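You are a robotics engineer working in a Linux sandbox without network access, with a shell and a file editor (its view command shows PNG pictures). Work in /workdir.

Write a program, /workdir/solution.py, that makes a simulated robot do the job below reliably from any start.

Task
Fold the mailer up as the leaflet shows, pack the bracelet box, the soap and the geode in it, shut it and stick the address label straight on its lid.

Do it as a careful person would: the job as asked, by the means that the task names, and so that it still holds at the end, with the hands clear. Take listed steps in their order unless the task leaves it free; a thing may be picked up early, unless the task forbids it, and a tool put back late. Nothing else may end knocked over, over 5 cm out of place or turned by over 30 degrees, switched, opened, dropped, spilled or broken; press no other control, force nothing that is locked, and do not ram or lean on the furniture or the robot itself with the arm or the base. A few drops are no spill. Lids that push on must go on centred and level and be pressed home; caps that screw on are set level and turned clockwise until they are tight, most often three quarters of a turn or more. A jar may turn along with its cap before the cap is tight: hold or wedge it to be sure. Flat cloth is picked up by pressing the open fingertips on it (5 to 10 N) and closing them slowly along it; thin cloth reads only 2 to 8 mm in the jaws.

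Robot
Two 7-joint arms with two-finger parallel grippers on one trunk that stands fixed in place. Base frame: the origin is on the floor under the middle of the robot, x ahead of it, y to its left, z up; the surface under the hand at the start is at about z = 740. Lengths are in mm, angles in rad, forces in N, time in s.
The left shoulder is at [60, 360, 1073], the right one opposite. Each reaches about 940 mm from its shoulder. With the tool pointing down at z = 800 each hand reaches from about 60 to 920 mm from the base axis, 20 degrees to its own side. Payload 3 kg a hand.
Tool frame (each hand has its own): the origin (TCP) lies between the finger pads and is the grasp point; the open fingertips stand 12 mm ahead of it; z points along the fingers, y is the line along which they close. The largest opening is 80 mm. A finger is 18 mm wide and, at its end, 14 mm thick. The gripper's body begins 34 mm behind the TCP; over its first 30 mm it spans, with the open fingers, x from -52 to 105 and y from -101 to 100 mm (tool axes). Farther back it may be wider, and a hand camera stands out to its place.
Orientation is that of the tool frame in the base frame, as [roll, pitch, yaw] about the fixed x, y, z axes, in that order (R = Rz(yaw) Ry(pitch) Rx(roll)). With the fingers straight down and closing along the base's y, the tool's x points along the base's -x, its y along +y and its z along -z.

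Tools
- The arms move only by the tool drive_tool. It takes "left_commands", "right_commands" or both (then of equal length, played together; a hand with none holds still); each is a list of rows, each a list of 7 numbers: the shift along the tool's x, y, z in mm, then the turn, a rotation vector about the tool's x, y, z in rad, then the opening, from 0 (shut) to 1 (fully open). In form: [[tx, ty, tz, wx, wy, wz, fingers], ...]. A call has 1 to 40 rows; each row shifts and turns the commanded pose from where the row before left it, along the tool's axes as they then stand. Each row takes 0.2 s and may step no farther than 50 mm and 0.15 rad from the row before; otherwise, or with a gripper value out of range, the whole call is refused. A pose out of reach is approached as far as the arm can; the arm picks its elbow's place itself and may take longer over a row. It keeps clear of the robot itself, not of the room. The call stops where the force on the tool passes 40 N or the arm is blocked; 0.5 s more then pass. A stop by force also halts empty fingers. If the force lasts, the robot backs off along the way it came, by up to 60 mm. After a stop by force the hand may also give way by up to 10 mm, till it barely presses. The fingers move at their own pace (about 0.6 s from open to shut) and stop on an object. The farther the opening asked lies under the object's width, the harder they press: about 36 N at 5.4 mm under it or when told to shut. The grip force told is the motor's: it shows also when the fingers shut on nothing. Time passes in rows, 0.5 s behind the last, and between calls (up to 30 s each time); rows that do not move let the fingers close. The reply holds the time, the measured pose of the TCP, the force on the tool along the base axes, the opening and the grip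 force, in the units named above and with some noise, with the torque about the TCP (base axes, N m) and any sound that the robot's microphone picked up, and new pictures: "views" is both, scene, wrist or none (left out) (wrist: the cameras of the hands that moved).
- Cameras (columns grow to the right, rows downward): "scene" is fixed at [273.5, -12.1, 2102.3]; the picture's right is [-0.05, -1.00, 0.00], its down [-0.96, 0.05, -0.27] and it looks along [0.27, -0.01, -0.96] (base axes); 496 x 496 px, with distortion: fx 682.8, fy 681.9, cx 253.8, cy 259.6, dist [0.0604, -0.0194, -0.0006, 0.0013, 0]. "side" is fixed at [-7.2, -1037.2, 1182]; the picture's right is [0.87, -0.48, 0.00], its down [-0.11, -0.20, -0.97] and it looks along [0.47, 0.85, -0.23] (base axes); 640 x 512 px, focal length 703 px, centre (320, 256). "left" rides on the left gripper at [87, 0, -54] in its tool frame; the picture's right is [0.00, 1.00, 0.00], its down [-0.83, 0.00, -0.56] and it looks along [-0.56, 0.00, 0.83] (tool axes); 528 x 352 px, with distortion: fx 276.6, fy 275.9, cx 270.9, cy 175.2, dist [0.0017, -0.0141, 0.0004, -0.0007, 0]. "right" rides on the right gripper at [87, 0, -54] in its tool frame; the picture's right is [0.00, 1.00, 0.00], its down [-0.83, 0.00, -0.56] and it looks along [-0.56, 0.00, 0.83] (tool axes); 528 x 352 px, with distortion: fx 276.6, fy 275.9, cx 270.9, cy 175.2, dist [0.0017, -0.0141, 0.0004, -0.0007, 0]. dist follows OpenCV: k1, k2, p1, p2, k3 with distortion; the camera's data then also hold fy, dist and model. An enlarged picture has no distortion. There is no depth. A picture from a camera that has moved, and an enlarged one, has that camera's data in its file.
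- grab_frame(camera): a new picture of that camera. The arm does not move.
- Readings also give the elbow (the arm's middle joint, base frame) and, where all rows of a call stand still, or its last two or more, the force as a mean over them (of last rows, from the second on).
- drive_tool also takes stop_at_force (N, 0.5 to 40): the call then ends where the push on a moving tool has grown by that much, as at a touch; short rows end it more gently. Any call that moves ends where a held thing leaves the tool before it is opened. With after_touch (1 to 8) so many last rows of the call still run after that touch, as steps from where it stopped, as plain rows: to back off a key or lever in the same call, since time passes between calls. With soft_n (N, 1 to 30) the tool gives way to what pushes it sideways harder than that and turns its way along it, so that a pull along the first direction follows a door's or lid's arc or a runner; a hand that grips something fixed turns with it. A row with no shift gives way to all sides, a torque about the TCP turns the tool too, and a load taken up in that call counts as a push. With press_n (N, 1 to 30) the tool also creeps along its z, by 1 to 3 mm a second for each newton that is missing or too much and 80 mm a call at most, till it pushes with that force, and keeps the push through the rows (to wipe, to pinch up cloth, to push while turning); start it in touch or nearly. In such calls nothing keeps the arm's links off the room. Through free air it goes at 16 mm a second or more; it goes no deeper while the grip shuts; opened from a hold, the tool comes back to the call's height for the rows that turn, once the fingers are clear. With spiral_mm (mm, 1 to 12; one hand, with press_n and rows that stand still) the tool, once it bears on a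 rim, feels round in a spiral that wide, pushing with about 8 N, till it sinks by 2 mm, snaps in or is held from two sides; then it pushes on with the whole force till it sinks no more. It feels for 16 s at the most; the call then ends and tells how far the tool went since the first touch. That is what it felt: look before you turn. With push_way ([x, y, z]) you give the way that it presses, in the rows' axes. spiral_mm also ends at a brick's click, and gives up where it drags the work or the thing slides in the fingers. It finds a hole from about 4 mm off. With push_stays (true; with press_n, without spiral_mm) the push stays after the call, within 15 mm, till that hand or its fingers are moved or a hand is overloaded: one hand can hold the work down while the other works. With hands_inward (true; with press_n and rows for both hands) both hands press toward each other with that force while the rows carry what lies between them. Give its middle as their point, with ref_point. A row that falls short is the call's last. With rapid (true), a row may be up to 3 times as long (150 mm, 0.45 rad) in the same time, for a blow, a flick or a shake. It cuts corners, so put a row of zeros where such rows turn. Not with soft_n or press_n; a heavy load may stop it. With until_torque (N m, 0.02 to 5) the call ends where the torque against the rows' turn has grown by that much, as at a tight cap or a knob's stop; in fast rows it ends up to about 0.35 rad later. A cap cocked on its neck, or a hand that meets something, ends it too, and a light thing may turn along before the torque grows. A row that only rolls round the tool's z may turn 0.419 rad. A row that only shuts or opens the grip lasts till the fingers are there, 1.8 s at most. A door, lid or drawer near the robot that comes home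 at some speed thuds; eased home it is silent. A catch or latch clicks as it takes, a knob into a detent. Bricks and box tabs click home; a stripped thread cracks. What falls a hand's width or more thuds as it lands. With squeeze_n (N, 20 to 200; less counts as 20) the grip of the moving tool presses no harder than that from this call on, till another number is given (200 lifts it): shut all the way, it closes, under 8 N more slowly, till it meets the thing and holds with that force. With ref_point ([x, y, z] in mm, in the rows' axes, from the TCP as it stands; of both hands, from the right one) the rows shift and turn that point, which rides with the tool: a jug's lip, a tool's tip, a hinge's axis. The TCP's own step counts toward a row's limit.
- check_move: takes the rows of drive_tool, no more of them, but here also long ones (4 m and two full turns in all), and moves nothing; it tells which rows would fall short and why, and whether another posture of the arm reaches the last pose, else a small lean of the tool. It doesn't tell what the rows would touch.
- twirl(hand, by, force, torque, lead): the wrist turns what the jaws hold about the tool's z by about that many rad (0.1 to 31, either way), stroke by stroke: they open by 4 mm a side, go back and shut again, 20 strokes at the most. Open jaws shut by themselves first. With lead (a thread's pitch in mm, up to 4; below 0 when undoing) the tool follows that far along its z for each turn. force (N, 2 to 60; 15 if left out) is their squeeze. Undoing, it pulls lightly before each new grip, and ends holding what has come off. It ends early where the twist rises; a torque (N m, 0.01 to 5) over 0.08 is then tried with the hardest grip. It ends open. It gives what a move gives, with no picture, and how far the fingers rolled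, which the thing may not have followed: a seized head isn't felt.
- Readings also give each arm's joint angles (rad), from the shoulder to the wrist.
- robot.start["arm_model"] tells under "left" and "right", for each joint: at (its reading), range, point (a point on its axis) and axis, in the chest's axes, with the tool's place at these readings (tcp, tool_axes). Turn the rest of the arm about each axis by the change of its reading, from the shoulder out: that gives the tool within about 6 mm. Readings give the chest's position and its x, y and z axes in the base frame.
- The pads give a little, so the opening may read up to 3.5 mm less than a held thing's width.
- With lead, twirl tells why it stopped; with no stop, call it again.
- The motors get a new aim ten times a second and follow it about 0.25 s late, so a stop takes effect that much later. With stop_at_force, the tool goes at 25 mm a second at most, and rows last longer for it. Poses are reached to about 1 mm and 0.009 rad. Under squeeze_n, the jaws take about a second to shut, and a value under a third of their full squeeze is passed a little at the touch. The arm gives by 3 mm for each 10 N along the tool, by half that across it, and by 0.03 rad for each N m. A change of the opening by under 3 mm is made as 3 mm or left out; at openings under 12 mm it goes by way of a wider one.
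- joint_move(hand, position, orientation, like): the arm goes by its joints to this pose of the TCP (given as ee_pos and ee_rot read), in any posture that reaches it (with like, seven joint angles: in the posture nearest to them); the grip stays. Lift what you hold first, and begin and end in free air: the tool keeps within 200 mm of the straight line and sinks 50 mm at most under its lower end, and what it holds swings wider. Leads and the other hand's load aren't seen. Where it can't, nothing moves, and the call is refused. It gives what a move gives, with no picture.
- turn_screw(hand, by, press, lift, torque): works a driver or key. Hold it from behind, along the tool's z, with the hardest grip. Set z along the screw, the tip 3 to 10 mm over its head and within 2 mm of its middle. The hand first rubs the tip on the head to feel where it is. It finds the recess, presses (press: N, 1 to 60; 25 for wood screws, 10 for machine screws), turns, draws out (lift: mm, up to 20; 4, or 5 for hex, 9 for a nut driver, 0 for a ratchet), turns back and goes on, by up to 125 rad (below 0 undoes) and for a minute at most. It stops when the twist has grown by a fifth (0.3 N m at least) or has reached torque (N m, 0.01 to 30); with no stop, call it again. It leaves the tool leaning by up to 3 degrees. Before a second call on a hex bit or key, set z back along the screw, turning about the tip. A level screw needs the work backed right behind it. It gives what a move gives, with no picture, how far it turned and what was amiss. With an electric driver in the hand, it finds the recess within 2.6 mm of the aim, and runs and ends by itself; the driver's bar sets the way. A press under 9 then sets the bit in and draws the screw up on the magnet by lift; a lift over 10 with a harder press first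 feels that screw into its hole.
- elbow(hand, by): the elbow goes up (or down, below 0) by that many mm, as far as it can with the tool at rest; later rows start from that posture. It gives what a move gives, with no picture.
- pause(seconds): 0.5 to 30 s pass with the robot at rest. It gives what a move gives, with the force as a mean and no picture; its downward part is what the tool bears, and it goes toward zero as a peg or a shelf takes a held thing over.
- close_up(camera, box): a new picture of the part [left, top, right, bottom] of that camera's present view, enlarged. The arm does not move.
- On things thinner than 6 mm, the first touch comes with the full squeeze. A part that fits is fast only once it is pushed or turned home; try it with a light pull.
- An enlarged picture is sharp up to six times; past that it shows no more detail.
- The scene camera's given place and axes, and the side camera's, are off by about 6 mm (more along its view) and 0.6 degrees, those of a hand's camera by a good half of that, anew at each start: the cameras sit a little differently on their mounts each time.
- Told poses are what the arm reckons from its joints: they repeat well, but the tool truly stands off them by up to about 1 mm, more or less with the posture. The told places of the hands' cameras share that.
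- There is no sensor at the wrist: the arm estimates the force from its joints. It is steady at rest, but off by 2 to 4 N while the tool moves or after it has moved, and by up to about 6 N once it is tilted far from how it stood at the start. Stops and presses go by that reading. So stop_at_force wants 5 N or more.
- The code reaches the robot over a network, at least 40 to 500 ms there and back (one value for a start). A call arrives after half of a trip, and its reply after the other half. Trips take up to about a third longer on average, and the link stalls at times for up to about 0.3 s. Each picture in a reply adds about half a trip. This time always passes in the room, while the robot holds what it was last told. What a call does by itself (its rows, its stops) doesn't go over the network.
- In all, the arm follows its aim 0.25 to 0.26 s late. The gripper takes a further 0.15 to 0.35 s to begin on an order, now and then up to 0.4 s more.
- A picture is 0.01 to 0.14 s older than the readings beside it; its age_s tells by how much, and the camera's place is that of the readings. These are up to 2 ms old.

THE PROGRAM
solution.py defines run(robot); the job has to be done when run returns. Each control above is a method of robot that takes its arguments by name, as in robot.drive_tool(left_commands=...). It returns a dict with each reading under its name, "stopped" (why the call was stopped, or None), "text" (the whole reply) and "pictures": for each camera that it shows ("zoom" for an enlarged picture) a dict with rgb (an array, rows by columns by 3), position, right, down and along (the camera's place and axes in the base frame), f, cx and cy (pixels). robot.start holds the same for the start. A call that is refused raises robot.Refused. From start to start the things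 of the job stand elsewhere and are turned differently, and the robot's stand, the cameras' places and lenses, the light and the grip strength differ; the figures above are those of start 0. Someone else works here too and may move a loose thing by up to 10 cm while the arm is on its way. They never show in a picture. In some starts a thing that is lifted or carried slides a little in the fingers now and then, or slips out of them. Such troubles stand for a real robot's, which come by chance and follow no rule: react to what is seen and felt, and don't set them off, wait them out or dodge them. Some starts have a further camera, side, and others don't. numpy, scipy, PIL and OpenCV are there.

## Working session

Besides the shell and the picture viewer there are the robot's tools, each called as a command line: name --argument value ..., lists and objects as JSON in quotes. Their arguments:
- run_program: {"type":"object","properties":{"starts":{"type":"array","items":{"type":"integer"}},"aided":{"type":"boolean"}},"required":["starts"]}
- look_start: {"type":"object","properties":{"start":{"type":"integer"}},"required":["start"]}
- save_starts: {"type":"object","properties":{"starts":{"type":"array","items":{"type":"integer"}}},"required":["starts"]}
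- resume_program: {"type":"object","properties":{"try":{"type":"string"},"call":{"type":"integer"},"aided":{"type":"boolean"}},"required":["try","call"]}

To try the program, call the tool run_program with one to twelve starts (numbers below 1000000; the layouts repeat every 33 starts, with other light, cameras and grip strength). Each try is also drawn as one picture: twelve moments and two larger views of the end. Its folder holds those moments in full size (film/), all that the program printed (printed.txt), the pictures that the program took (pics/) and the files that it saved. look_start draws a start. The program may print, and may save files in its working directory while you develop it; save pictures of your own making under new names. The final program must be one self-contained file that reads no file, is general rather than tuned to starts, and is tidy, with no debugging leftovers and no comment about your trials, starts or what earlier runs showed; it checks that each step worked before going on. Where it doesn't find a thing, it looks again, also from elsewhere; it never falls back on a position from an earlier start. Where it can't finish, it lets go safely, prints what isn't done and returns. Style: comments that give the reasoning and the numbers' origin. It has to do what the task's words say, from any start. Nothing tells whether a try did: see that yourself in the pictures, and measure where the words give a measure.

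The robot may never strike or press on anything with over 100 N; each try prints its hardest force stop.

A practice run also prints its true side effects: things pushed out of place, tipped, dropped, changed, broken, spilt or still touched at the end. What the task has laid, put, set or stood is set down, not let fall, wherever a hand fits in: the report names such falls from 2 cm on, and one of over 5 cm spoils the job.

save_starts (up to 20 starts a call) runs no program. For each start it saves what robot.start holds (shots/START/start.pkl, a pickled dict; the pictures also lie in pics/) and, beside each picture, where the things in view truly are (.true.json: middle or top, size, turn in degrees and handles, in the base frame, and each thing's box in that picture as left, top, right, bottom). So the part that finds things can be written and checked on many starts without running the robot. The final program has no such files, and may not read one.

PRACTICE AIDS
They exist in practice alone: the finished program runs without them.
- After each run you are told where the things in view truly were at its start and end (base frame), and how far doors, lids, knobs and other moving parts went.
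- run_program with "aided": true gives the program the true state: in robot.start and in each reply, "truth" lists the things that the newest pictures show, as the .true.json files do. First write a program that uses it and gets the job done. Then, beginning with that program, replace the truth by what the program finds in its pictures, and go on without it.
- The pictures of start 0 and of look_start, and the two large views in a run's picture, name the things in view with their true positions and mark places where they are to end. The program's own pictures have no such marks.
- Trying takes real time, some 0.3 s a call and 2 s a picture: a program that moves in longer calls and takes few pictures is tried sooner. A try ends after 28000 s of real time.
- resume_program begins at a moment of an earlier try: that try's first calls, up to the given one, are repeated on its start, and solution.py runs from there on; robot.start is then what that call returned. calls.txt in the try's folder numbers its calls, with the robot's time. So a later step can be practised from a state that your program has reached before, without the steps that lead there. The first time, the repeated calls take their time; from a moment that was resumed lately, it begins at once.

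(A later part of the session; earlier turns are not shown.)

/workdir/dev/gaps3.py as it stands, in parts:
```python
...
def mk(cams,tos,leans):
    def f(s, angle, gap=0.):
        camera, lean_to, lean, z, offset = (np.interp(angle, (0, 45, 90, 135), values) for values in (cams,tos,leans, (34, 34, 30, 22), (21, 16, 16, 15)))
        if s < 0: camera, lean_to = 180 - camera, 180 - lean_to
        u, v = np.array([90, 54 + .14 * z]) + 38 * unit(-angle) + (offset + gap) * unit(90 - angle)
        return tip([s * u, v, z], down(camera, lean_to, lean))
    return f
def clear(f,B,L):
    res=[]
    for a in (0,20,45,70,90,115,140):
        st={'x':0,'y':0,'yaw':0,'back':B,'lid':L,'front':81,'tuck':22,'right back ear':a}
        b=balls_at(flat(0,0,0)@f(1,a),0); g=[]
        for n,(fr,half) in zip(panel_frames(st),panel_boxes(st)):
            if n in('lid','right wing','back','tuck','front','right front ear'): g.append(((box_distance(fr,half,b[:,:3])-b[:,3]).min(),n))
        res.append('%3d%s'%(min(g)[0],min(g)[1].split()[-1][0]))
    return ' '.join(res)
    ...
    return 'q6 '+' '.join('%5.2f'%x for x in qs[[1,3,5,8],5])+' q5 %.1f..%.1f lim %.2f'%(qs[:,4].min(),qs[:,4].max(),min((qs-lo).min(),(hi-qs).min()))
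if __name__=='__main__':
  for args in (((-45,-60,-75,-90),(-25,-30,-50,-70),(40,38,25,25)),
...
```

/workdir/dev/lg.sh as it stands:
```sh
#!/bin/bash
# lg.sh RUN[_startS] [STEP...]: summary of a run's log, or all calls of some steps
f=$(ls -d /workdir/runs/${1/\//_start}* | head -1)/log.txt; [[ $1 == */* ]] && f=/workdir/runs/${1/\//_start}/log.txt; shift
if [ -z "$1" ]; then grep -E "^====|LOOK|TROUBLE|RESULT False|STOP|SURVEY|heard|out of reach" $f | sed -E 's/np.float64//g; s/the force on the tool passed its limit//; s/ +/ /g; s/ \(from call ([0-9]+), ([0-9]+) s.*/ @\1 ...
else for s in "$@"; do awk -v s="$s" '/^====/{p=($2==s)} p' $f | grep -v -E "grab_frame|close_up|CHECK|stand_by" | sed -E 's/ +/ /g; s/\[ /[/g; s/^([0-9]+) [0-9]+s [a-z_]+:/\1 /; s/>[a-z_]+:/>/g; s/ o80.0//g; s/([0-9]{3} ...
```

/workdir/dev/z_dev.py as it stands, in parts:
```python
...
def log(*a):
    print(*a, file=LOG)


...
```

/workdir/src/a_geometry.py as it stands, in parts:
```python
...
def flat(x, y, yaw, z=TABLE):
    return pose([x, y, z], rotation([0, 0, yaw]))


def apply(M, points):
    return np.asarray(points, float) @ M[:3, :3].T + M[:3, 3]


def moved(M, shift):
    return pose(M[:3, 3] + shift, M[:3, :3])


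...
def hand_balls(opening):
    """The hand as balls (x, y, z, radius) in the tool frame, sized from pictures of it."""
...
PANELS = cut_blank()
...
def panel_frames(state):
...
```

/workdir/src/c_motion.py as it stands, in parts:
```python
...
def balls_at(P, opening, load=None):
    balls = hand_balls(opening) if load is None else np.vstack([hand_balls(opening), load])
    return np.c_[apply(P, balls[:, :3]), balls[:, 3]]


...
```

```bash
cd /workdir; cat > dev/after.sh <<'EOF'
#!/bin/bash
# after.sh RUN/START STEP [lines] : log from the first trouble of a step on
awk -v s="==== $2 " 'index($0,s)==1{f=1} f&&/TROUBLE|RESULT False/{g=1} g{print}' /workdir/runs/${1/\//_start}/log.txt | grep -v "grab_frame\|close_up\|joint_move\|stand_by" | sed -E 's/[a-z_]+:([0-9]+)/\1/g; s/<lambda>:[0-9]+>//g; s/the force on the tool.*//; s/  +/ /g; s/\[ /[/g' | cut -c1-${W:-150} | head -n ${3:-40}
EOF
chmod +x dev/after.sh; for s in 4 8; do echo "--- $s"; dev/after.sh 095/$s 10 62; done
```

```text
--- 4
 TROUBLE stopped in row 1 (left hand): 
384 762s 2082 withdraw pause |l [476.6 280.8 809.7] F[-2 -2 3] o42.9 e101 |r [466.3 95.5 771. ] F[1 1 0] o9.2 e27
385 763s 2082 withdraw 1 |r [466.2 95.5 771. ] F[1 2 2] o49.3
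386 766s 2082 withdraw 11 |r [465.8 94.7 825.7] F[0 1 1] o49.3 e27
387 769s 2082 withdraw 11 |l [475.2 288.1 863. ] F[-1 -1 -2] o42.9 e69
 LOOK x=475 y=187 yaw=-91 F=90 B=81 L=-21 T=17 lbe=85 lfe=87 lo=27 lt=9(+2.8) li=-1 rbe=81 rfe=86(-4.0) ro=89 rt=90(+20.4) ri=90(-19.0) [2.3s 0.99]
402 794s 1800>1777>1567 travel 12 |l [481.9 279.8 837.1] F[2 1 -1] o52.8 e97
403 797s 1800>1777>1568 land 4 |l [482.2 279.2 812.8] F[-2 0 0] o52.8
404 799s 1800>1777>1568 land 7 |l [481.7 279.4 808.5] F[-2 -1 15] o52.6 e105
405 800s 1800>1781 move 2 |l [481.7 279.3 808.3] F[1 0 18] o52.6
406 801s 1800>1781 move 2 |l [480.8 279.6 808. ] F[2 -1 22] o48.4
407 802s 1800>1781 move 2 |l [479.9 279.4 807.2] F[4 -1 22] o45.1
408 804s 1800>1781 move 2 |l [479.6 279.4 807.1] F[5 -1 26] o44.9
410 807s 1811 travel 13 |r [463.4 60.2 854.4] F[0 -1 1] o80.1 e24
413 813s 1812 move 11 |r [464.7 85. 799.3] F[1 -3 2] o80.1 e95
414 814s 1817 move 2 |r [465. 93.5 804.1] F[-1 -1 2] o61.8
415 816s 1817 move 2 |r [464.9 97.8 805.6] F[0 -5 1] o56.5
416 818s 1817 move 2 |r [465.1 100.2 806.9] F[0 -6 -1] o56.1
417 821s 1818 move 12 |r [466.4 113.9 793.6] F[2 1 3] o51.9 e12 STOP stopped in row 12 (right hand): 
 TROUBLE stopped in row 12 (right hand): 
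418 822s 2082 withdraw pause |l [478.8 279.9 808.3] F[1 -1 6] o45.3 e106 |r [466.4 113.6 793.5] F[0 0 4] o51.7 e12
419 825s 2082 withdraw 11 |r [465.6 113.2 847.6] F[2 -2 -1] o51.9 e11
420 828s 2082 withdraw 11 |l [477.9 286.7 860.2] F[0 -1 -2] o45.3 e78
 LOOK - FAILED true: x=490 y=181 yaw=-89 F=81 lfe=83 lo=25 lt=6 li=1 rbe=83 rfe=83 ro=50 rt=-4 ri=84 [5.9s ]
 LOOK - FAILED true: x=490 y=181 yaw=-89 F=81 lfe=83 lo=25 lt=6 li=1 rbe=83 rfe=83 ro=50 rt=-4 ri=84 [6.4s ]
 LOOK - FAILED true: x=490 y=181 yaw=-89 F=81 lfe=83 lo=25 lt=6 li=1 rbe=83 rfe=83 ro=50 rt=-4 ri=84 [6.3s ]
 LOOK - FAILED true: x=490 y=181 yaw=-89 F=81 lfe=83 lo=25 lt=6 li=1 rbe=83 rfe=83 ro=50 rt=-4 ri=84 [6.0s ]
 LOOK - FAILED true: x=490 y=181 yaw=-89 F=81 lfe=83 lo=25 lt=6 li=1 rbe=83 rfe=83 ro=50 rt=-4 ri=84 [6.3s ]
 LOOK - FAILED true: x=490 y=181 yaw=-89 F=81 lfe=83 lo=25 lt=6 li=1 rbe=83 rfe=83 ro=50 rt=-4 ri=84 [6.3s ]
472 930s 2082 withdraw pause |l [513.3 365.4 1079. ] F[-1 1 -2] o80.1 e-10f |r [513. 72.4 1079.3] F[0 1 -1] o80.1 e3
 LOOK - FAILED true: x=490 y=181 yaw=-89 F=81 lfe=83 lo=25 lt=6 li=1 rbe=83 rfe=83 ro=50 rt=-4 ri=84 [6.3s ]
 LOOK - FAILED true: x=490 y=181 yaw=-89 F=81 lfe=83 lo=25 lt=6 li=1 rbe=83 rfe=83 ro=50 rt=-4 ri=84 [7.0s ]
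 LOOK - FAILED true: x=490 y=181 yaw=-89 F=81 lfe=83 lo=25 lt=6 li=1 rbe=83 rfe=83 ro=50 rt=-4 ri=84 [6.2s ]
--- 8
 TROUBLE stopped in row 1 (left hand): 
343 646s 2082 withdraw pause |l [575.9 295.1 811.3] F[0 2 3] o44.1 e95 |r [565.7 116.7 769.9] F[-2 -3 2] o9.1 e32
344 649s 2082 withdraw 1 |r [566. 117.7 770.7] F[-1 0 0] o49.0
345 652s 2082 withdraw 11 |r [566. 116.6 825.4] F[-2 0 0] o49.0 e32
346 654s 2082 withdraw 11 |l [575.1 301.9 864.6] F[0 2 -2] o44.1 e78
 LOOK x=575 y=209(+1.5) yaw=-90 F=84 B=81 L=-20 T=18 lbe=89 lfe=84 lo=26 lt=12(+5.1) li=-3(-3.9) rbe=79 rfe=81(-7.9) rw=0(-67.1) ro=89 rt=90(+15.8) ri
357 671s 1800>1777>1567 travel 12 |l [576.9 301.6 838.4] F[-1 1 -2] o61.6 e6
361 677s 1800>1777>1568 land 4 |l [576.7 301. 814.5] F[-1 2 -1] o61.6
362 679s 1800>1777>1568 land 7 |l [576.7 301.5 809.8] F[-2 3 12] o61.2 e98
363 681s 1800>1781 move 2 |l [577. 301.7 809.2] F[1 2 14] o56.0
364 682s 1800>1781 move 2 |l [577.2 301.8 808.4] F[1 2 17] o52.1
365 683s 1800>1781 move 2 |l [576.4 301.8 807.9] F[1 2 20] o48.5
366 684s 1800>1781 move 2 |l [575.7 301.9 807.1] F[0 2 24] o45.0
368 688s 1811 travel 13 |r [565.7 81.3 853.6] F[-1 1 0] o80.0 e9
371 693s 1812 move 11 |r [566.5 106.6 799.4] F[-1 1 0] o80.0 e90
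372 695s 1817 move 2 |r [566.7 115.6 803.5] F[-1 0 0] o60.0
373 696s 1817 move 2 |r [567.3 121.6 805.6] F[-2 0 0] o48.1
374 697s 1817 move 2 |r [566.7 124.7 807.7] F[-1 -4 1] o38.4
375 700s 1818 move 12 |r [567. 131.3 770.1] F[0 -2 2] o38.4 e19
376 702s 1819>1574 move 3 |l [576.4 302.2 808.2] F[-1 2 7] o45.0
377 703s 1820 move 1 |r [566.6 125. 769.9] F[0 0 1] o26.4 heard: click, click
378 705s 1824 move 1 |r [567.7 118.4 769.6] F[1 -3 1] o9.3
379 706s 1825 pause pause |l [576.7 302.8 808.1] F[-1 4 8] o44.6 e99 |r [567.5 118.5 769.6] F[1 -3 1] o9.3 e19
380 707s 1827 grip 1 |r [567.9 118.4 769.7] F[0 -2 1] o9.3
381 708s 1828 land 1 |r [567.2 118.7 770.6] F[0 -2 1] o9.3
382 711s 1828 land 10 |r [567.4 119. 769.5] F[-4 -7 23] o9.3 e19
383 713s 1829 grip 1 |r [568.3 118.8 769.8] F[-2 1 1] o13.5
384 714s 1830 move 2 |r [568.1 120.2 766.7] F[-1 0 19] o13.5
385 716s 1832 move 4 |r [566.8 119.7 769.1] F[-2 -1 0] o13.5
386 717s 1836 grip 1 |r [567.1 119.4 769.7] F[-2 0 0] o80.0
387 720s 1837 move 8 |r [566.9 119.1 846.2] F[-1 0 0] o80.0 e19
388 720s 1838>1577>1574 move 1 |l [576.8 302.7 809.7] F[0 2 1] o44.5
389 722s 1838>1578 move 3 |l [576.8 302.6 835.1] F[-1 2 -2] o44.5
 LOOK x=580(+1.2) y=212(+1.6) yaw=-93 F=89 B=87 L=-21 T=18 lbe=88 lfe=84 lo=19 lt=12 rbe=82(-7.3) rfe=83(-6.4) rw=0(-67.1) ro=88 rt=90 ri=90 [2.0s 0.9
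 RESULT True
==== 11 roll the left wall (from call 396, 730 s, real 809 s)
400 738s 1798>1567 travel 12 |r [550.2 124.1 847.9] F[-2 -1 11] o0.0 e10
403 742s 1798>1567 travel 2 |r [548.9 124. 847.5] F[-1 -3 13] o0.0
404 742s 1798>1567 travel 1 |r [548.5 124. 846.9] F[-2 -3 22] o0.0
 TROUBLE the right hand did not reach its place
405 744s 2082 withdraw pause |l [553.4 435.8 1049.7] F[0 2 0] o80.0 e7f |r [548.5 124. 846.8] F[-3 -2 23] o0.0 e92
406 746s 2082 withdraw 11 |r [547.5 115.5 888. ] F[-2 0 0] o0.0 e95
 LOOK x=585 y=211(+1.6) yaw=-90 F=91 B=86 L=3 T=19 lbe=88 lfe=84 lo=18 lt=12 li=1 rbe=82(-6.9) rfe=84(-5.9) rw=0(-67.0) ro=88 rt=90 ri=90 [0.8s 0.93]
417 760s 1798>1567 travel 14 |r [557.2 120.5 841.1] F[-1 0 0] o1.1 e15
420 763s 1798>1568 land 3 |r [556.1 120.9 817.6] F[-2 0 0] o0.0
421 766s 1798>1568 land 10 |r [554.4 119. 803. ] F[-1 -1 0] o0.0 e91
423 771s 1804 travel 18 |l [579.6 498.6 766.4] F[1 2 -2] o80.0 e-25
427 776s 1805 move 3 |l [579.1 469.6 766.7] F[-1 1 -1] o80.0
428 781s 1806 move 23 |l [577.4 312.9 809.7] F[-1 1 -1] o80.0 e127
429 782s 1817 move 3 |l [577.9 304. 804. ] F[1 2 0] o60.6
430 783s 1817 move 2 |l [578. 298. 806.3] F[0 2 1] o47.9
431 785s 1817 move 1 |l [577.6 294. 808. ] F[-1 1 0] o37.8
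432 788s 1818 move 12 |l [577.7 288. 770.3] F[-2 2 -1] o38.0 e53
433 789s 1819>1574 move 1 |r [554.5 119.7 806.2] F[-1 0 0] o0.0
434 790s 1820 move 1 |l [577.4 295.1 770. ] F[-1 2 -1] o27.9
435 791s 1824 move 1 |l [576.6 303.5 769.6] F[-3 9 -1] o3.0
436 792s 1825 pause pause |l [576.6 303.6 769.5] F[-3 9 -1] o3.0 e53 |r [556.7 116.1 806.1] F[1 -9 0] o0.0 e90
437 794s 1827 grip 1 |l [577.1 303.5 769.8] F[-3 7 -2] o3.4
438 795s 1828 land 1 |l [577.1 303.5 769.8] F[-3 7 -2] o3.4
439 797s 1828 land 10 |l [577.5 302.6 768.3] F[-3 8 23] o3.6 e53
440 800s 1829 grip 1 |l [576.6 304.6 768.4] F[-1 3 -1] o13.1
441 801s 1830 move 2 |l [575.2 300.1 756.7] F[-2 3 4] o13.1
```

```bash
cd /workdir; for s in 8 12 3 15; do echo "--- $s"; awk '/==== 6 /{f=1} /==== 12 /{f=0} f&&/LOOK|====/' runs/095_start$s/log.txt | sed -E 's/\[.*//; s/\(from.*//' | cut -c1-170; done
```

```text
--- 8
==== 6 turn the box 
   LOOK x=571 y=203 yaw=-90 F=86 B=63 L=-12 T=17  
==== 7 fold the right ears 
   LOOK x=573 y=206 yaw=-90 F=80 B=65 L=-11 T=17 rbe=82 rw=0(-66.7)  
   LOOK x=573(+1.5) y=206 yaw=-90 F=80 B=66 L=-12 T=17 rbe=80 rfe=85 rw=0(-66.6)  
==== 8 fold the left ears 
   LOOK x=572 y=205 yaw=-89 F=80 B=66 L=-14 T=19 lbe=87 rbe=83(+2.9) rfe=85(+2.5) rw=0(-66.5)  
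   LOOK x=573 y=204 yaw=-89 F=80 B=67 L=-15 T=19 lbe=90 lfe=85 rbe=84(+3.8) rfe=85(+2.7) rw=0(-66.5)  
==== 9 raise the side flaps 
   LOOK x=573(+1.1) y=204 yaw=-89 F=80 B=66 L=-13 T=17 lbe=91(+10.1) lfe=84 lo=32 lt=11(+4.0) li=-4(-5.7) rbe=83(+2.7) rfe=85 rw=0(-66.4) ro=33 rt=9(+3.3) ri=-3(-4.7)  
==== 10 roll the right wall 
   LOOK x=575 y=209(+1.5) yaw=-90 F=84 B=81 L=-20 T=18 lbe=89 lfe=84 lo=26 lt=12(+5.1) li=-3(-3.9) rbe=79 rfe=81(-7.9) rw=0(-67.1) ro=89 rt=90(+15.8) ri=90(-14.9)  
   LOOK x=580(+1.2) y=212(+1.6) yaw=-93 F=89 B=87 L=-21 T=18 lbe=88 lfe=84 lo=19 lt=12 rbe=82(-7.3) rfe=83(-6.4) rw=0(-67.1) ro=88 rt=90 ri=90  
==== 11 roll the left wall 
   LOOK x=585 y=211(+1.6) yaw=-90 F=91 B=86 L=3 T=19 lbe=88 lfe=84 lo=18 lt=12 li=1 rbe=82(-6.9) rfe=84(-5.9) rw=0(-67.0) ro=88 rt=90 ri=90  
   LOOK x=596 y=245(+1.7) yaw=-82 F=92 B=86 L=4(+3.6) T=18 lbe=86(+13.2) lfe=84 lo=16 lt=12(+8.2) li=-8(-6.3) rbe=80 rfe=84 rw=0(-66.7) ro=88 rt=90 ri=90  
   LOOK x=572(+1.4) y=196(+1.3) yaw=-89 F=88 B=86 L=2(+2.6) T=18 lbe=85 lfe=84 lo=14 lt=13 li=-5(-3.5) rbe=82(-7.1) rfe=83(-6.4) rw=0(-61.4) ro=88 rt=90 ri=91  
   LOOK x=573 y=213(-1.1) yaw=-93 F=90 B=90 T=19 lbe=84(-5.7) lfe=84(-5.7) lo=89 lt=90 li=98(+7.7) rbe=86 rfe=86 rw=0(-67.3) ro=91 rt=90 ri=91  
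--- 12
==== 6 turn the box 
   LOOK x=500 y=32(+1.3) yaw=-90 F=81 B=64 L=-18 T=15(-4.3)  
==== 7 fold the right ears 
   LOOK x=498 y=36(+1.4) yaw=-90 F=81 B=68 L=-18 T=16 rbe=84 rw=0(-71.0)  
   LOOK x=499 y=37(+2.0) yaw=-90 F=81 B=68 L=-18 T=16 rbe=84 rfe=85 rw=0(-71.0)  
==== 8 fold the left ears 
   LOOK x=499 y=36(+1.0) yaw=-90 F=81 B=67 L=-17 T=17 lbe=84 rbe=87(+5.0) rfe=84 rw=0(-71.0)  
   LOOK x=498(-1.4) y=37(+1.9) yaw=-90 F=85(+3.4) B=67 L=-16(+2.6) T=16 lbe=88 lfe=85 rbe=91(+9.1) rfe=84 rw=0(-71.0)  
==== 9 raise the side flaps 
   LOOK x=499 y=39(+1.6) yaw=-90 F=82 B=68 L=-17 T=16(-3.2) lbe=83 lfe=85 li=3(+2.6) rbe=91(+9.5) rfe=83 rw=0(-70.9) ro=1  
   LOOK x=498 y=41 yaw=-90 F=81 B=68 L=-17 T=16(-3.3) lbe=83 lfe=84 lo=34 lt=9(+3.3) li=-4(-4.9) rbe=91(+9.4) rfe=83 rw=0(-70.8) ro=31 rt=9(+2.6) ri=-2(-3.1)  
==== 10 roll the right wall 
   LOOK x=499 y=44(+1.5) yaw=-91 F=90 B=81 L=-21 T=18 lbe=83 lfe=84 lo=27 lt=10(+4.0) li=-3(-4.5) rbe=81 rfe=84(-5.7) rw=0(-71.1) ro=89 rt=90(+12.8) ri=90(-12.0)  
   LOOK x=507 y=49(+1.6) yaw=-95 F=89 B=86 L=-21 T=19 lbe=83 lfe=84 lo=23 lt=11 li=-2(-2.7) rbe=82(-7.4) rfe=83(-6.2) rw=0(-71.0) ro=89 rt=90 ri=90  
==== 11 roll the left wall 
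   LOOK x=511 y=50(+1.9) yaw=-94 F=94 B=87 L=2 T=20 lbe=84 lfe=84 lo=22 lt=12 rbe=82(-7.2) rfe=85(-4.9) rw=0(-70.7) ro=89 rt=90 ri=90  
   LOOK x=513 y=59 yaw=-95 F=91 B=89 L=1 T=19 lbe=84 lfe=85(-4.2) lo=89 lt=90 li=91(+2.9) rbe=85 rfe=86 rw=0(-71.3) ro=91 rt=90 ri=90  
   LOOK x=517 y=67 yaw=-97 F=90 B=89 L=2 T=19 lbe=85 lfe=85(-4.3) lo=90 lt=90(-3.0) li=90(+3.7) rbe=84 rfe=85 rw=0(-71.2) ro=90 rt=90 ri=90  
--- 3
==== 6 turn the box 
   LOOK x=531 y=30 yaw=-90 F=86 B=61 L=-16 T=17  
==== 7 fold the right ears 
   LOOK x=531 y=30 yaw=-90 F=80 B=66 L=-16 T=18 rbe=85  
   LOOK x=532 y=30 yaw=-90 F=80 B=66 L=-15 T=18 rbe=88 rfe=85  
==== 8 fold the left ears 
   LOOK x=531 y=30 yaw=-90 F=80 B=66 L=-15 T=19 lbe=83 rbe=91(+8.3) rfe=85  
   LOOK x=531 y=30 yaw=-90 F=80 B=66 L=-15 T=19 lbe=82 lfe=85 rbe=90(+7.3) rfe=85  
==== 9 raise the side flaps 
   LOOK x=531 y=31 yaw=-90 F=80 B=66 L=-15 T=18 lbe=83 lfe=85 lo=33 lt=10(+4.3) li=-4(-5.0) rbe=91(+8.0) rfe=87(+4.2) ro=31 rt=10(+4.0) ri=-2(-3.6)  
==== 10 roll the right wall 
   LOOK x=530 y=31 yaw=-90 F=81 B=69 L=-21 T=18 lbe=83 lfe=85 lo=26 lt=9(+4.3) li=-6(-7.2) rbe=91(+8.5) rfe=87(+3.9) ro=48 rt=13(-25.2) ri=27(+25.5)  
   LOOK x=534 y=32 yaw=-92 F=89 B=86 L=-23 T=19 lbe=83 lfe=85 lo=24 lt=11 li=-2(-2.9) rbe=84(-5.9) rfe=84(-5.5) ro=90 rt=90 ri=90  
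==== 11 roll the left wall 
   LOOK x=535 y=31 yaw=-92 F=90 B=88 L=-21 T=20 lbe=80 lfe=84(-5.6) lo=90 lt=90 li=90 rbe=83 rfe=84 ro=90 rt=90 ri=90  
--- 15
==== 6 turn the box 
   LOOK x=521 y=81 yaw=-90 F=81 B=67 L=-16 T=15  
==== 7 fold the right ears 
   LOOK x=521 y=81 yaw=-90 F=81 B=66 L=-16 T=15 rbe=82  
   LOOK x=521 y=81(+1.0) yaw=-90 F=81 B=66 L=-16 T=15 rbe=82 rfe=85  
==== 8 fold the left ears 
   LOOK x=521 y=80 yaw=-90 F=81 B=68 L=-18 T=17 lbe=83 rbe=83 rfe=85  
   LOOK x=521 y=80 yaw=-90 F=81 B=68 L=-18 T=17 lbe=83 lfe=85 rbe=84(+2.8) rfe=85  
==== 9 raise the side flaps 
   LOOK x=521 y=80 yaw=-90 F=81 B=67 L=-17 T=16 lbe=84 lfe=85 lo=32 lt=9(+3.9) li=-2(-3.2) rbe=83 rfe=85 ro=32 rt=10(+3.6) ri=-2(-2.9)  
==== 10 roll the right wall 
   LOOK x=522(+1.1) y=82 yaw=-91 F=88 B=81 L=-23 T=16 lbe=87 lfe=85 lo=24 lt=10 li=-2(-3.4) rbe=81(-8.2) rfe=84(-5.3) ro=90 rt=90(+20.3) ri=90(-18.9)  
   LOOK x=527 y=84 yaw=-93 F=89 B=87 L=-23 T=16 lbe=90 lfe=85 lo=23 lt=11 li=-1 rbe=83(-6.0) rfe=84(-5.3) ro=89 rt=90 ri=90  
==== 11 roll the left wall 
   LOOK x=527(+1.3) y=85 yaw=-92 F=89 B=89 L=-23 T=16 lbe=82 lfe=79(-10.8) lo=91 lt=90 li=90 rbe=84 rfe=84 ro=90 rt=90 ri=90  
```

```bash
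cd /workdir; cat > /tmp/a.py <<'EOF'
exec(open('/workdir/dev/gaps3.py').read().replace("__main__","x"))
def sweep(f,B,L):
    res=[]
    for a,gap,du in ((0,16,25),(0,16,12),(0,16,0),(0,8,0),(0,0,0),(7,0,0),(14,0,0),(28,0,0),(42,0,0),(70,0,0),(100,0,0),(140,0,0)):
        st={'x':0,'y':0,'yaw':0,'back':B,'lid':L}
        b=balls_at(flat(0,0,0)@moved(f(1,a,gap),[du,0,0]),0)
        fr=panel_frames(st)['right wing']; P=apply(np.linalg.inv(fr),b[:,:3])
        d2=np.array([max(0,-cv2.pointPolygonTest(np.float32(PANELS['right wing'][3]),(float(p[0]),float(p[1])),True)) for p in P])
        d=np.hypot(d2,np.maximum(abs(P[:,2]-1.5)-1.5,0))-b[:,3]; k=d.argmin()
        res.append('%3d/%2d%s'%(d[k],k,'+' if P[k,2]>1.5 else '-'))
    return ' '.join(res)
if __name__=='__main__':
  for args in (((-45,-60,-75,-90),(-25,-30,-50,-70),(40,38,25,25)),((-45,-60,-75,-90),(-10,-15,-30,-50),(40,36,22,14)),((-45,-60,-75,-90),(-25,-22,-30,-50),(42,38,22,14))):
    f=mk(*args); print(args)
    for B,L in ((61,-16),(64,-12),(64,-18),(67,-16),(70,-25),(72,-12)): print('  ',B,L,sweep(f,B,L))
  print(hand_balls(0)[:15,:3].tolist())
EOF
python3 /tmp/a.py; W=150 dev/lg.sh 095/12 7 | head -14
```

```text
((-45, -60, -75, -90), (-25, -30, -50, -70), (40, 38, 25, 25))
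   61 -16  38/ 0-  28/ 0-  20/ 0-  22/ 0-  26/ 0+  30/ 0+  34/ 0+  42/ 0+  49/ 0+  58/ 0+  63/ 3+  59/25+
   64 -12  35/25+  23/25+  14/25+  18/25+  24/25+  28/25+  32/25+  40/ 0+  47/ 0+  56/ 0+  59/25+  55/25+
   64 -18  38/25+  27/25+  19/25+  22/ 0-  25/ 0-  29/ 0+  33/ 0+  41/ 0+  47/ 0+  56/ 0+  60/25+  56/25+
   67 -16  34/25+  22/25+  12/25+  17/25+  22/25+  26/25+  31/25+  39/25+  45/ 0+  53/25+  56/25+  53/25+
   70 -25  35/25+  24/25+  15/25+  19/25+  24/25+  28/ 0-  31/ 0-  38/ 0+  44/ 0+  52/ 0+  55/25+  51/25+
   72 -12  30/25+  17/25+   5/25+   8/25+  12/25+  16/25+  21/25+  28/25+  35/25+  43/25+  48/25+  45/25+
((-45, -60, -75, -90), (-10, -15, -30, -50), (40, 36, 22, 14))
   61 -16  37/25+  25/25+  15/25+  19/25+  23/25+  27/25+  31/25+  37/25+  43/25+  51/25+  52/25+  43/25+
   64 -12  34/25+  21/25+   9/25+  12/25+  16/25+  20/25+  24/25+  30/25+  36/25+  44/25+  46/25+  38/25+
   64 -18  35/25+  23/25+  13/25+  16/25+  20/25+  24/25+  28/25+  34/25+  40/25+  47/25+  49/25+  40/25+
   67 -16  34/25+  21/25+   9/25+  11/25+  15/25+  19/25+  22/25+  29/25+  34/25+  41/25+  44/25+  36/25+
   70 -25  34/25+  22/25+  10/25+  13/25+  17/25+  21/25+  24/25+  30/25+  36/25+  42/25+  43/25+  35/25+
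   72 -12  33/12+  21/25-   9/25-   8/25-   9/25+  12/25+  15/25+  20/25+  24/25+  30/25+  35/25+  27/25+
((-45, -60, -75, -90), (-25, -22, -30, -50), (42, 38, 22, 14))
   61 -16  38/ 0-  28/ 0-  20/ 0-  22/ 0-  26/ 0+  30/ 0+  34/ 0+  42/ 0+  48/ 0+  53/25+  52/25+  43/25+
   64 -12  37/25+  26/25+  16/25+  20/25+  25/25+  29/25+  32/25+  38/25+  43/25+  46/25+  46/25+  38/25+
   64 -18  38/ 0-  29/ 0-  20/ 1-  22/ 0-  26/ 0-  29/ 0+  33/ 0+  41/ 0+  47/ 0+  50/25+  49/25+  40/25+
   67 -16  36/25+  25/25+  15/25+  19/25+  24/25+  27/25+  31/25+  36/25+  41/25+  44/25+  44/25+  36/25+
   70 -25  38/25+  27/25+  17/25+  21/25+  25/ 0-  28/ 0-  31/ 0-  38/ 0+  43/25+  45/25+  43/25+  35/25+
   72 -12  33/25+  20/25+   8/25+  10/25+  14/25+  18/25+  21/25+  27/25+  31/25+  33/25+  35/25+  27/25+
[[0.0, 7.0, 3.0], [0.0, 10.0, -10.0], [0.0, 16.0, -25.0], [0.0, -7.0, 3.0], [0.0, -10.0, -10.0], [0.0, -16.0, -25.0], [0.0, -80.0, -54.0], [0.0, -60.0, -54.0], [0.0, -40.0, -54.0], [0.0, -20.0, -54.0], [0.0, 0.0, -54.0], [0.0, 20.0, -54.0], [0.0, 40.0, -54.0], [0.0, 60.0, -54.0], [0.0, 80.0, -54.0]]
==== 7 fold the right ears (from call 266, 520 s, real 493 s)
268 1691>1687>1567 travel 13 |l [498 209 782.4] F[-1 0 1] e-98f
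269 1691>1687>1567 travel joint_move |l [498 209 782.2] F[-1 0 0] e-73f
270 1691>1687>1568 land 3 |l [498 210 759.2] F[1 1 0]
271 1691>1687>1568 land 12 |l [497 211 755.1] F[-4 1 32] e-127f
273 1694>1704 travel 14 |r [595 -127 783.9] F[0 -1 2] o0.0 e21
274 1694>1705 move 3 |r [595 -103 783.1] F[0 -2 0] o0.0
275 1694>1707 move 22 |r [518 -41.9 773.5] F[1 -5 1] o0.0 e-45
276 1694>1708 pause pause |l [496 214 755.2] F[-5 8 33] e-128f |r [518 -41.5 773.6] F[1 -5 1] o0.0 e-46
277 1694>1709 move 10 |r [529 -93.6 782.5] F[0 -1 0] o0.0 e137
278 1694>1710 move 8 |r [529 -133 841.8] F[0 -2 -1] o0.0 e113
 LOOK x=498 y=36(+1.4) yaw=-90 F=81 B=68 L=-18 T=16 rbe=84 rw=0(-71.0) [0.4s 0.94]
287 1694>1716 travel 33 |r [441 -92.9 825.6] F[0 -2 0] o70.1 e-42
288 1694>1717 move 5 |r [439 -91.8 785.1] F[0 -1 0] o70.1
```

```bash
cd /workdir; cat > /tmp/b.py <<'EOF'
exec(open('/tmp/a.py').read().replace("if __name__=='__main__'","if 0"))
for args in (((-45,-60,-75,-90),(-25,-22,-30,-50),(42,38,22,14)),((-35,-55,-75,-90),(-22,-20,-30,-50),(44,38,22,14)),((-55,-65,-75,-90),(-22,-20,-30,-50),(44,38,22,14))):
    f=mk(*args); print(args)
    for B,L in ((64,-12),(67,-16),(72,-12)): print('  ',B,L,sweep(f,B,L))
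    print('   table',[round((lambda b:(b[6:,2]-b[6:,3]).min())(balls_at(f(1,a),0))) for a in (0,20,45)])
    for x,y in ((470,-30),(470,200),(570,200),(540,60)):
        M=flat(x,y,-90); print('    ',x,y,'L',ear(f,-1,M),'| R',ear(f,1,M))
EOF
python3 /tmp/b.py
```

```text
((-45, -60, -75, -90), (-25, -22, -30, -50), (42, 38, 22, 14))
   64 -12  37/25+  26/25+  16/25+  20/25+  25/25+  29/25+  32/25+  38/25+  43/25+  46/25+  46/25+  38/25+
   67 -16  36/25+  25/25+  15/25+  19/25+  24/25+  27/25+  31/25+  36/25+  41/25+  44/25+  44/25+  36/25+
   72 -12  33/25+  20/25+   8/25+  10/25+  14/25+  18/25+  21/25+  27/25+  31/25+  33/25+  35/25+  27/25+
   table [16, 23, 33]
     470 -30 L q6  0.46  0.40  0.10  0.11 q5 1.0..2.0 lim 0.57 | R q6  0.54  0.49  0.19  0.06 q5 1.1..1.9 lim 0.59
     470 200 L q6  0.67  0.63  0.35  0.05 q5 1.4..1.6 lim 0.52 | R q6  0.08 -0.02 -0.38 -0.58 q5 2.0..2.5 lim 0.00
     570 200 L q6  0.60  0.58  0.35  0.19 q5 0.9..1.3 lim 0.74 | R q6 -0.05  0.00  0.19  0.47 q5 0.7..1.1 lim 0.53
     540 60 L q6  0.47  0.44  0.20  0.16 q5 1.0..1.6 lim 0.69 | R q6  0.27  0.23  0.09  0.25 q5 0.8..1.7 lim 0.66
((-35, -55, -75, -90), (-22, -20, -30, -50), (44, 38, 22, 14))
   64 -12  38/25+  27/25+  18/25+  23/25+  27/ 0-  31/ 0+  34/25+  39/25+  43/25+  46/25+  46/25+  38/25+
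   67 -16  37/25+  26/25+  16/25+  21/25+  26/25+  29/25+  32/25+  37/25+  41/25+  44/25+  44/25+  36/25+
   72 -12  33/25+  20/25+   9/25+  12/25+  16/25+  19/25+  22/25+  27/25+  30/25+  33/25+  35/25+  27/25+
   table [10, 18, 31]
     470 -30 L q6  0.53  0.43  0.11  0.11 q5 1.0..1.9 lim 0.58 | R q6  0.61  0.51  0.21  0.06 q5 1.1..1.9 lim 0.59
     470 200 L q6  0.74  0.66  0.36  0.06 q5 1.4..1.6 lim 0.52 | R q6  0.15 -0.01 -0.41 -0.58 q5 2.0..2.5 lim 0.00
     570 200 L q6  0.66  0.61  0.36  0.19 q5 1.0..1.3 lim 0.75 | R q6 -0.01  0.05  0.20  0.48 q5 0.7..1.1 lim 0.56
     540 60 L q6  0.54  0.47  0.22  0.16 q5 1.0..1.6 lim 0.70 | R q6  0.34  0.28  0.11  0.25 q5 0.8..1.7 lim 0.68
((-55, -65, -75, -90), (-22, -20, -30, -50), (44, 38, 22, 14))
   64 -12  38/ 0-  29/ 1-  19/25+  22/25+  25/ 0-  28/ 0+  32/25+  37/25+  41/25+  45/25+  46/25+  38/25+
   67 -16  39/ 2+  28/ 2+  18/25+  21/25+  24/25+  28/25+  31/25+  35/25+  39/25+  43/25+  44/25+  36/25+
   72 -12  34/12+  26/12+  15/25-  16/25+  18/25+  21/25+  23/25+  27/25+  30/25+  32/25+  35/25+  27/25+
   table [18, 27, 30]
     470 -30 L q6  0.52  0.43  0.12  0.12 q5 1.0..1.9 lim 0.58 | R q6  0.60  0.51  0.21  0.06 q5 1.1..1.9 lim 0.59
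     470 200 L q6  0.73  0.65  0.35  0.05 q5 1.4..1.6 lim 0.52 | R q6  0.16  0.03 -0.46 -0.58 q5 1.9..2.4 lim 0.00
     570 200 L q6  0.67  0.62  0.36  0.19 q5 0.9..1.3 lim 0.74 | R q6  0.02  0.07  0.19  0.47 q5 0.7..1.2 lim 0.60
     540 60 L q6  0.54  0.47  0.22  0.16 q5 1.0..1.6 lim 0.70 | R q6  0.35  0.29  0.11  0.25 q5 0.8..1.7 lim 0.68
```

```bash
cd /workdir; W=170 dev/lg.sh 095/12 9 | grep -B6 TROUBLE | cut -c1-190; grep -h "STOP" runs/09[25]*/log.txt | sed -E 's/.*STOP //; s/[0-9]+/N/g' | sort | uniq -c; cat > /tmp/b.py <<'EOF'
exec(open('/tmp/a.py').read().replace("if __name__=='__main__'","if 0"))
for args in (((-55,-65,-75,-90),(-18,-15,-30,-50),(44,37,22,14)),):
    f=mk(*args); print(args)
    for B,L in ((61,-16),(64,-12),(67,-16),(72,-12)): print('  ',B,L,sweep(f,B,L))
    for x,y in ((470,200),(570,200)):
        M=flat(x,y,-90); print('    ',x,y,'L',ear(f,-1,M),'| R',ear(f,1,M))
EOF
python3 /tmp/b.py
```

```text
351 1747 move 1 |l [498 311 753.1] F[0 0 -1] |r [497 -237 752.8] F[1 -2 0] o79.7
352 1748 move 6 |l [497 304 752.3] F[1 9 1] o78.7 e2 |r [498 -230 752.9] F[0 -11 -1] o78.4 e-10
353 1753 move 8 |l [497 296 791.2] F[0 5 0] o79.4 e2 |r [498 -222 791 ] F[1 -5 -1] o79.0 e-8
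354 1754 pause pause |l [497 296 791.3] F[0 5 0] o79.4 e2 |r [498 -222 791 ] F[0 -5 -1] o79.0 e-8
355 1755 move 7 |l [498 313 759.9] F[0 1 0] e2 |r [497 -238 760.3] F[0 0 1] o79.7 e-9
356 1756 move 5 |l [498 313 753 ] F[0 1 1] |r [498 -238 752.7] F[-2 -1 6] o79.7 STOP stopped in row 5 (right hand): the force on the tool passed its limit at 40 N (the re
 TROUBLE stopped in row 5 (right hand): the force on the tool passed its limit at 40 N (the readings are from after the stop); the commanded pose is now the measured one
      5 stopped in row N (left hand): the arm was blocked (hand on something outside); the comman
      2 stopped in row N (left hand): the force on the tool changed by as much as was asked; the c
      8 stopped in row N (left hand): the force on the tool passed its limit at N N (the readings
      2 stopped in row N (left hand): the held thing left the tool; the commanded pose is now the
      6 stopped in row N (left hand): the held thing left the tool; the commanded pose is now the 
      1 stopped in row N (right hand): the force on the tool passed its limit at N N (the readi
      4 stopped in row N (right hand): the force on the tool passed its limit at N N (the readin
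      1 stopped in row N (right hand): the force on the tool passed its limit at N N (the reading
((-55, -65, -75, -90), (-18, -15, -30, -50), (44, 37, 22, 14))
   61 -16  37/ 0-  27/ 0-  19/ 0-  21/ 0-  25/ 0+  29/ 0+  33/ 0+  40/25+  44/25+  51/25+  52/25+  43/25+
   64 -12  38/ 0-  28/ 1-  18/25+  21/25+  24/25+  27/25+  30/25+  34/25+  37/25+  43/25+  46/25+  38/25+
   67 -16  38/ 2+  28/ 2+  18/25+  20/25+  23/25+  26/25+  28/25+  32/25+  35/25+  41/25+  44/25+  36/25+
   72 -12  33/12+  24/12+  16/ 2+  17/25+  17/25+  20/25+  22/25+  25/25+  26/25+  30/25+  35/25+  27/25+
     470 200 L q6  0.76  0.67  0.35  0.05 q5 1.4..1.6 lim 0.52 | R q6  0.20  0.09  0.03  0.34 q5 0.8..1.9 lim 0.52
     570 200 L q6  0.72  0.66  0.37  0.19 q5 0.9..1.2 lim 0.74 | R q6  0.14  0.18  0.20  0.47 q5 0.7..1.2 lim 0.71
```

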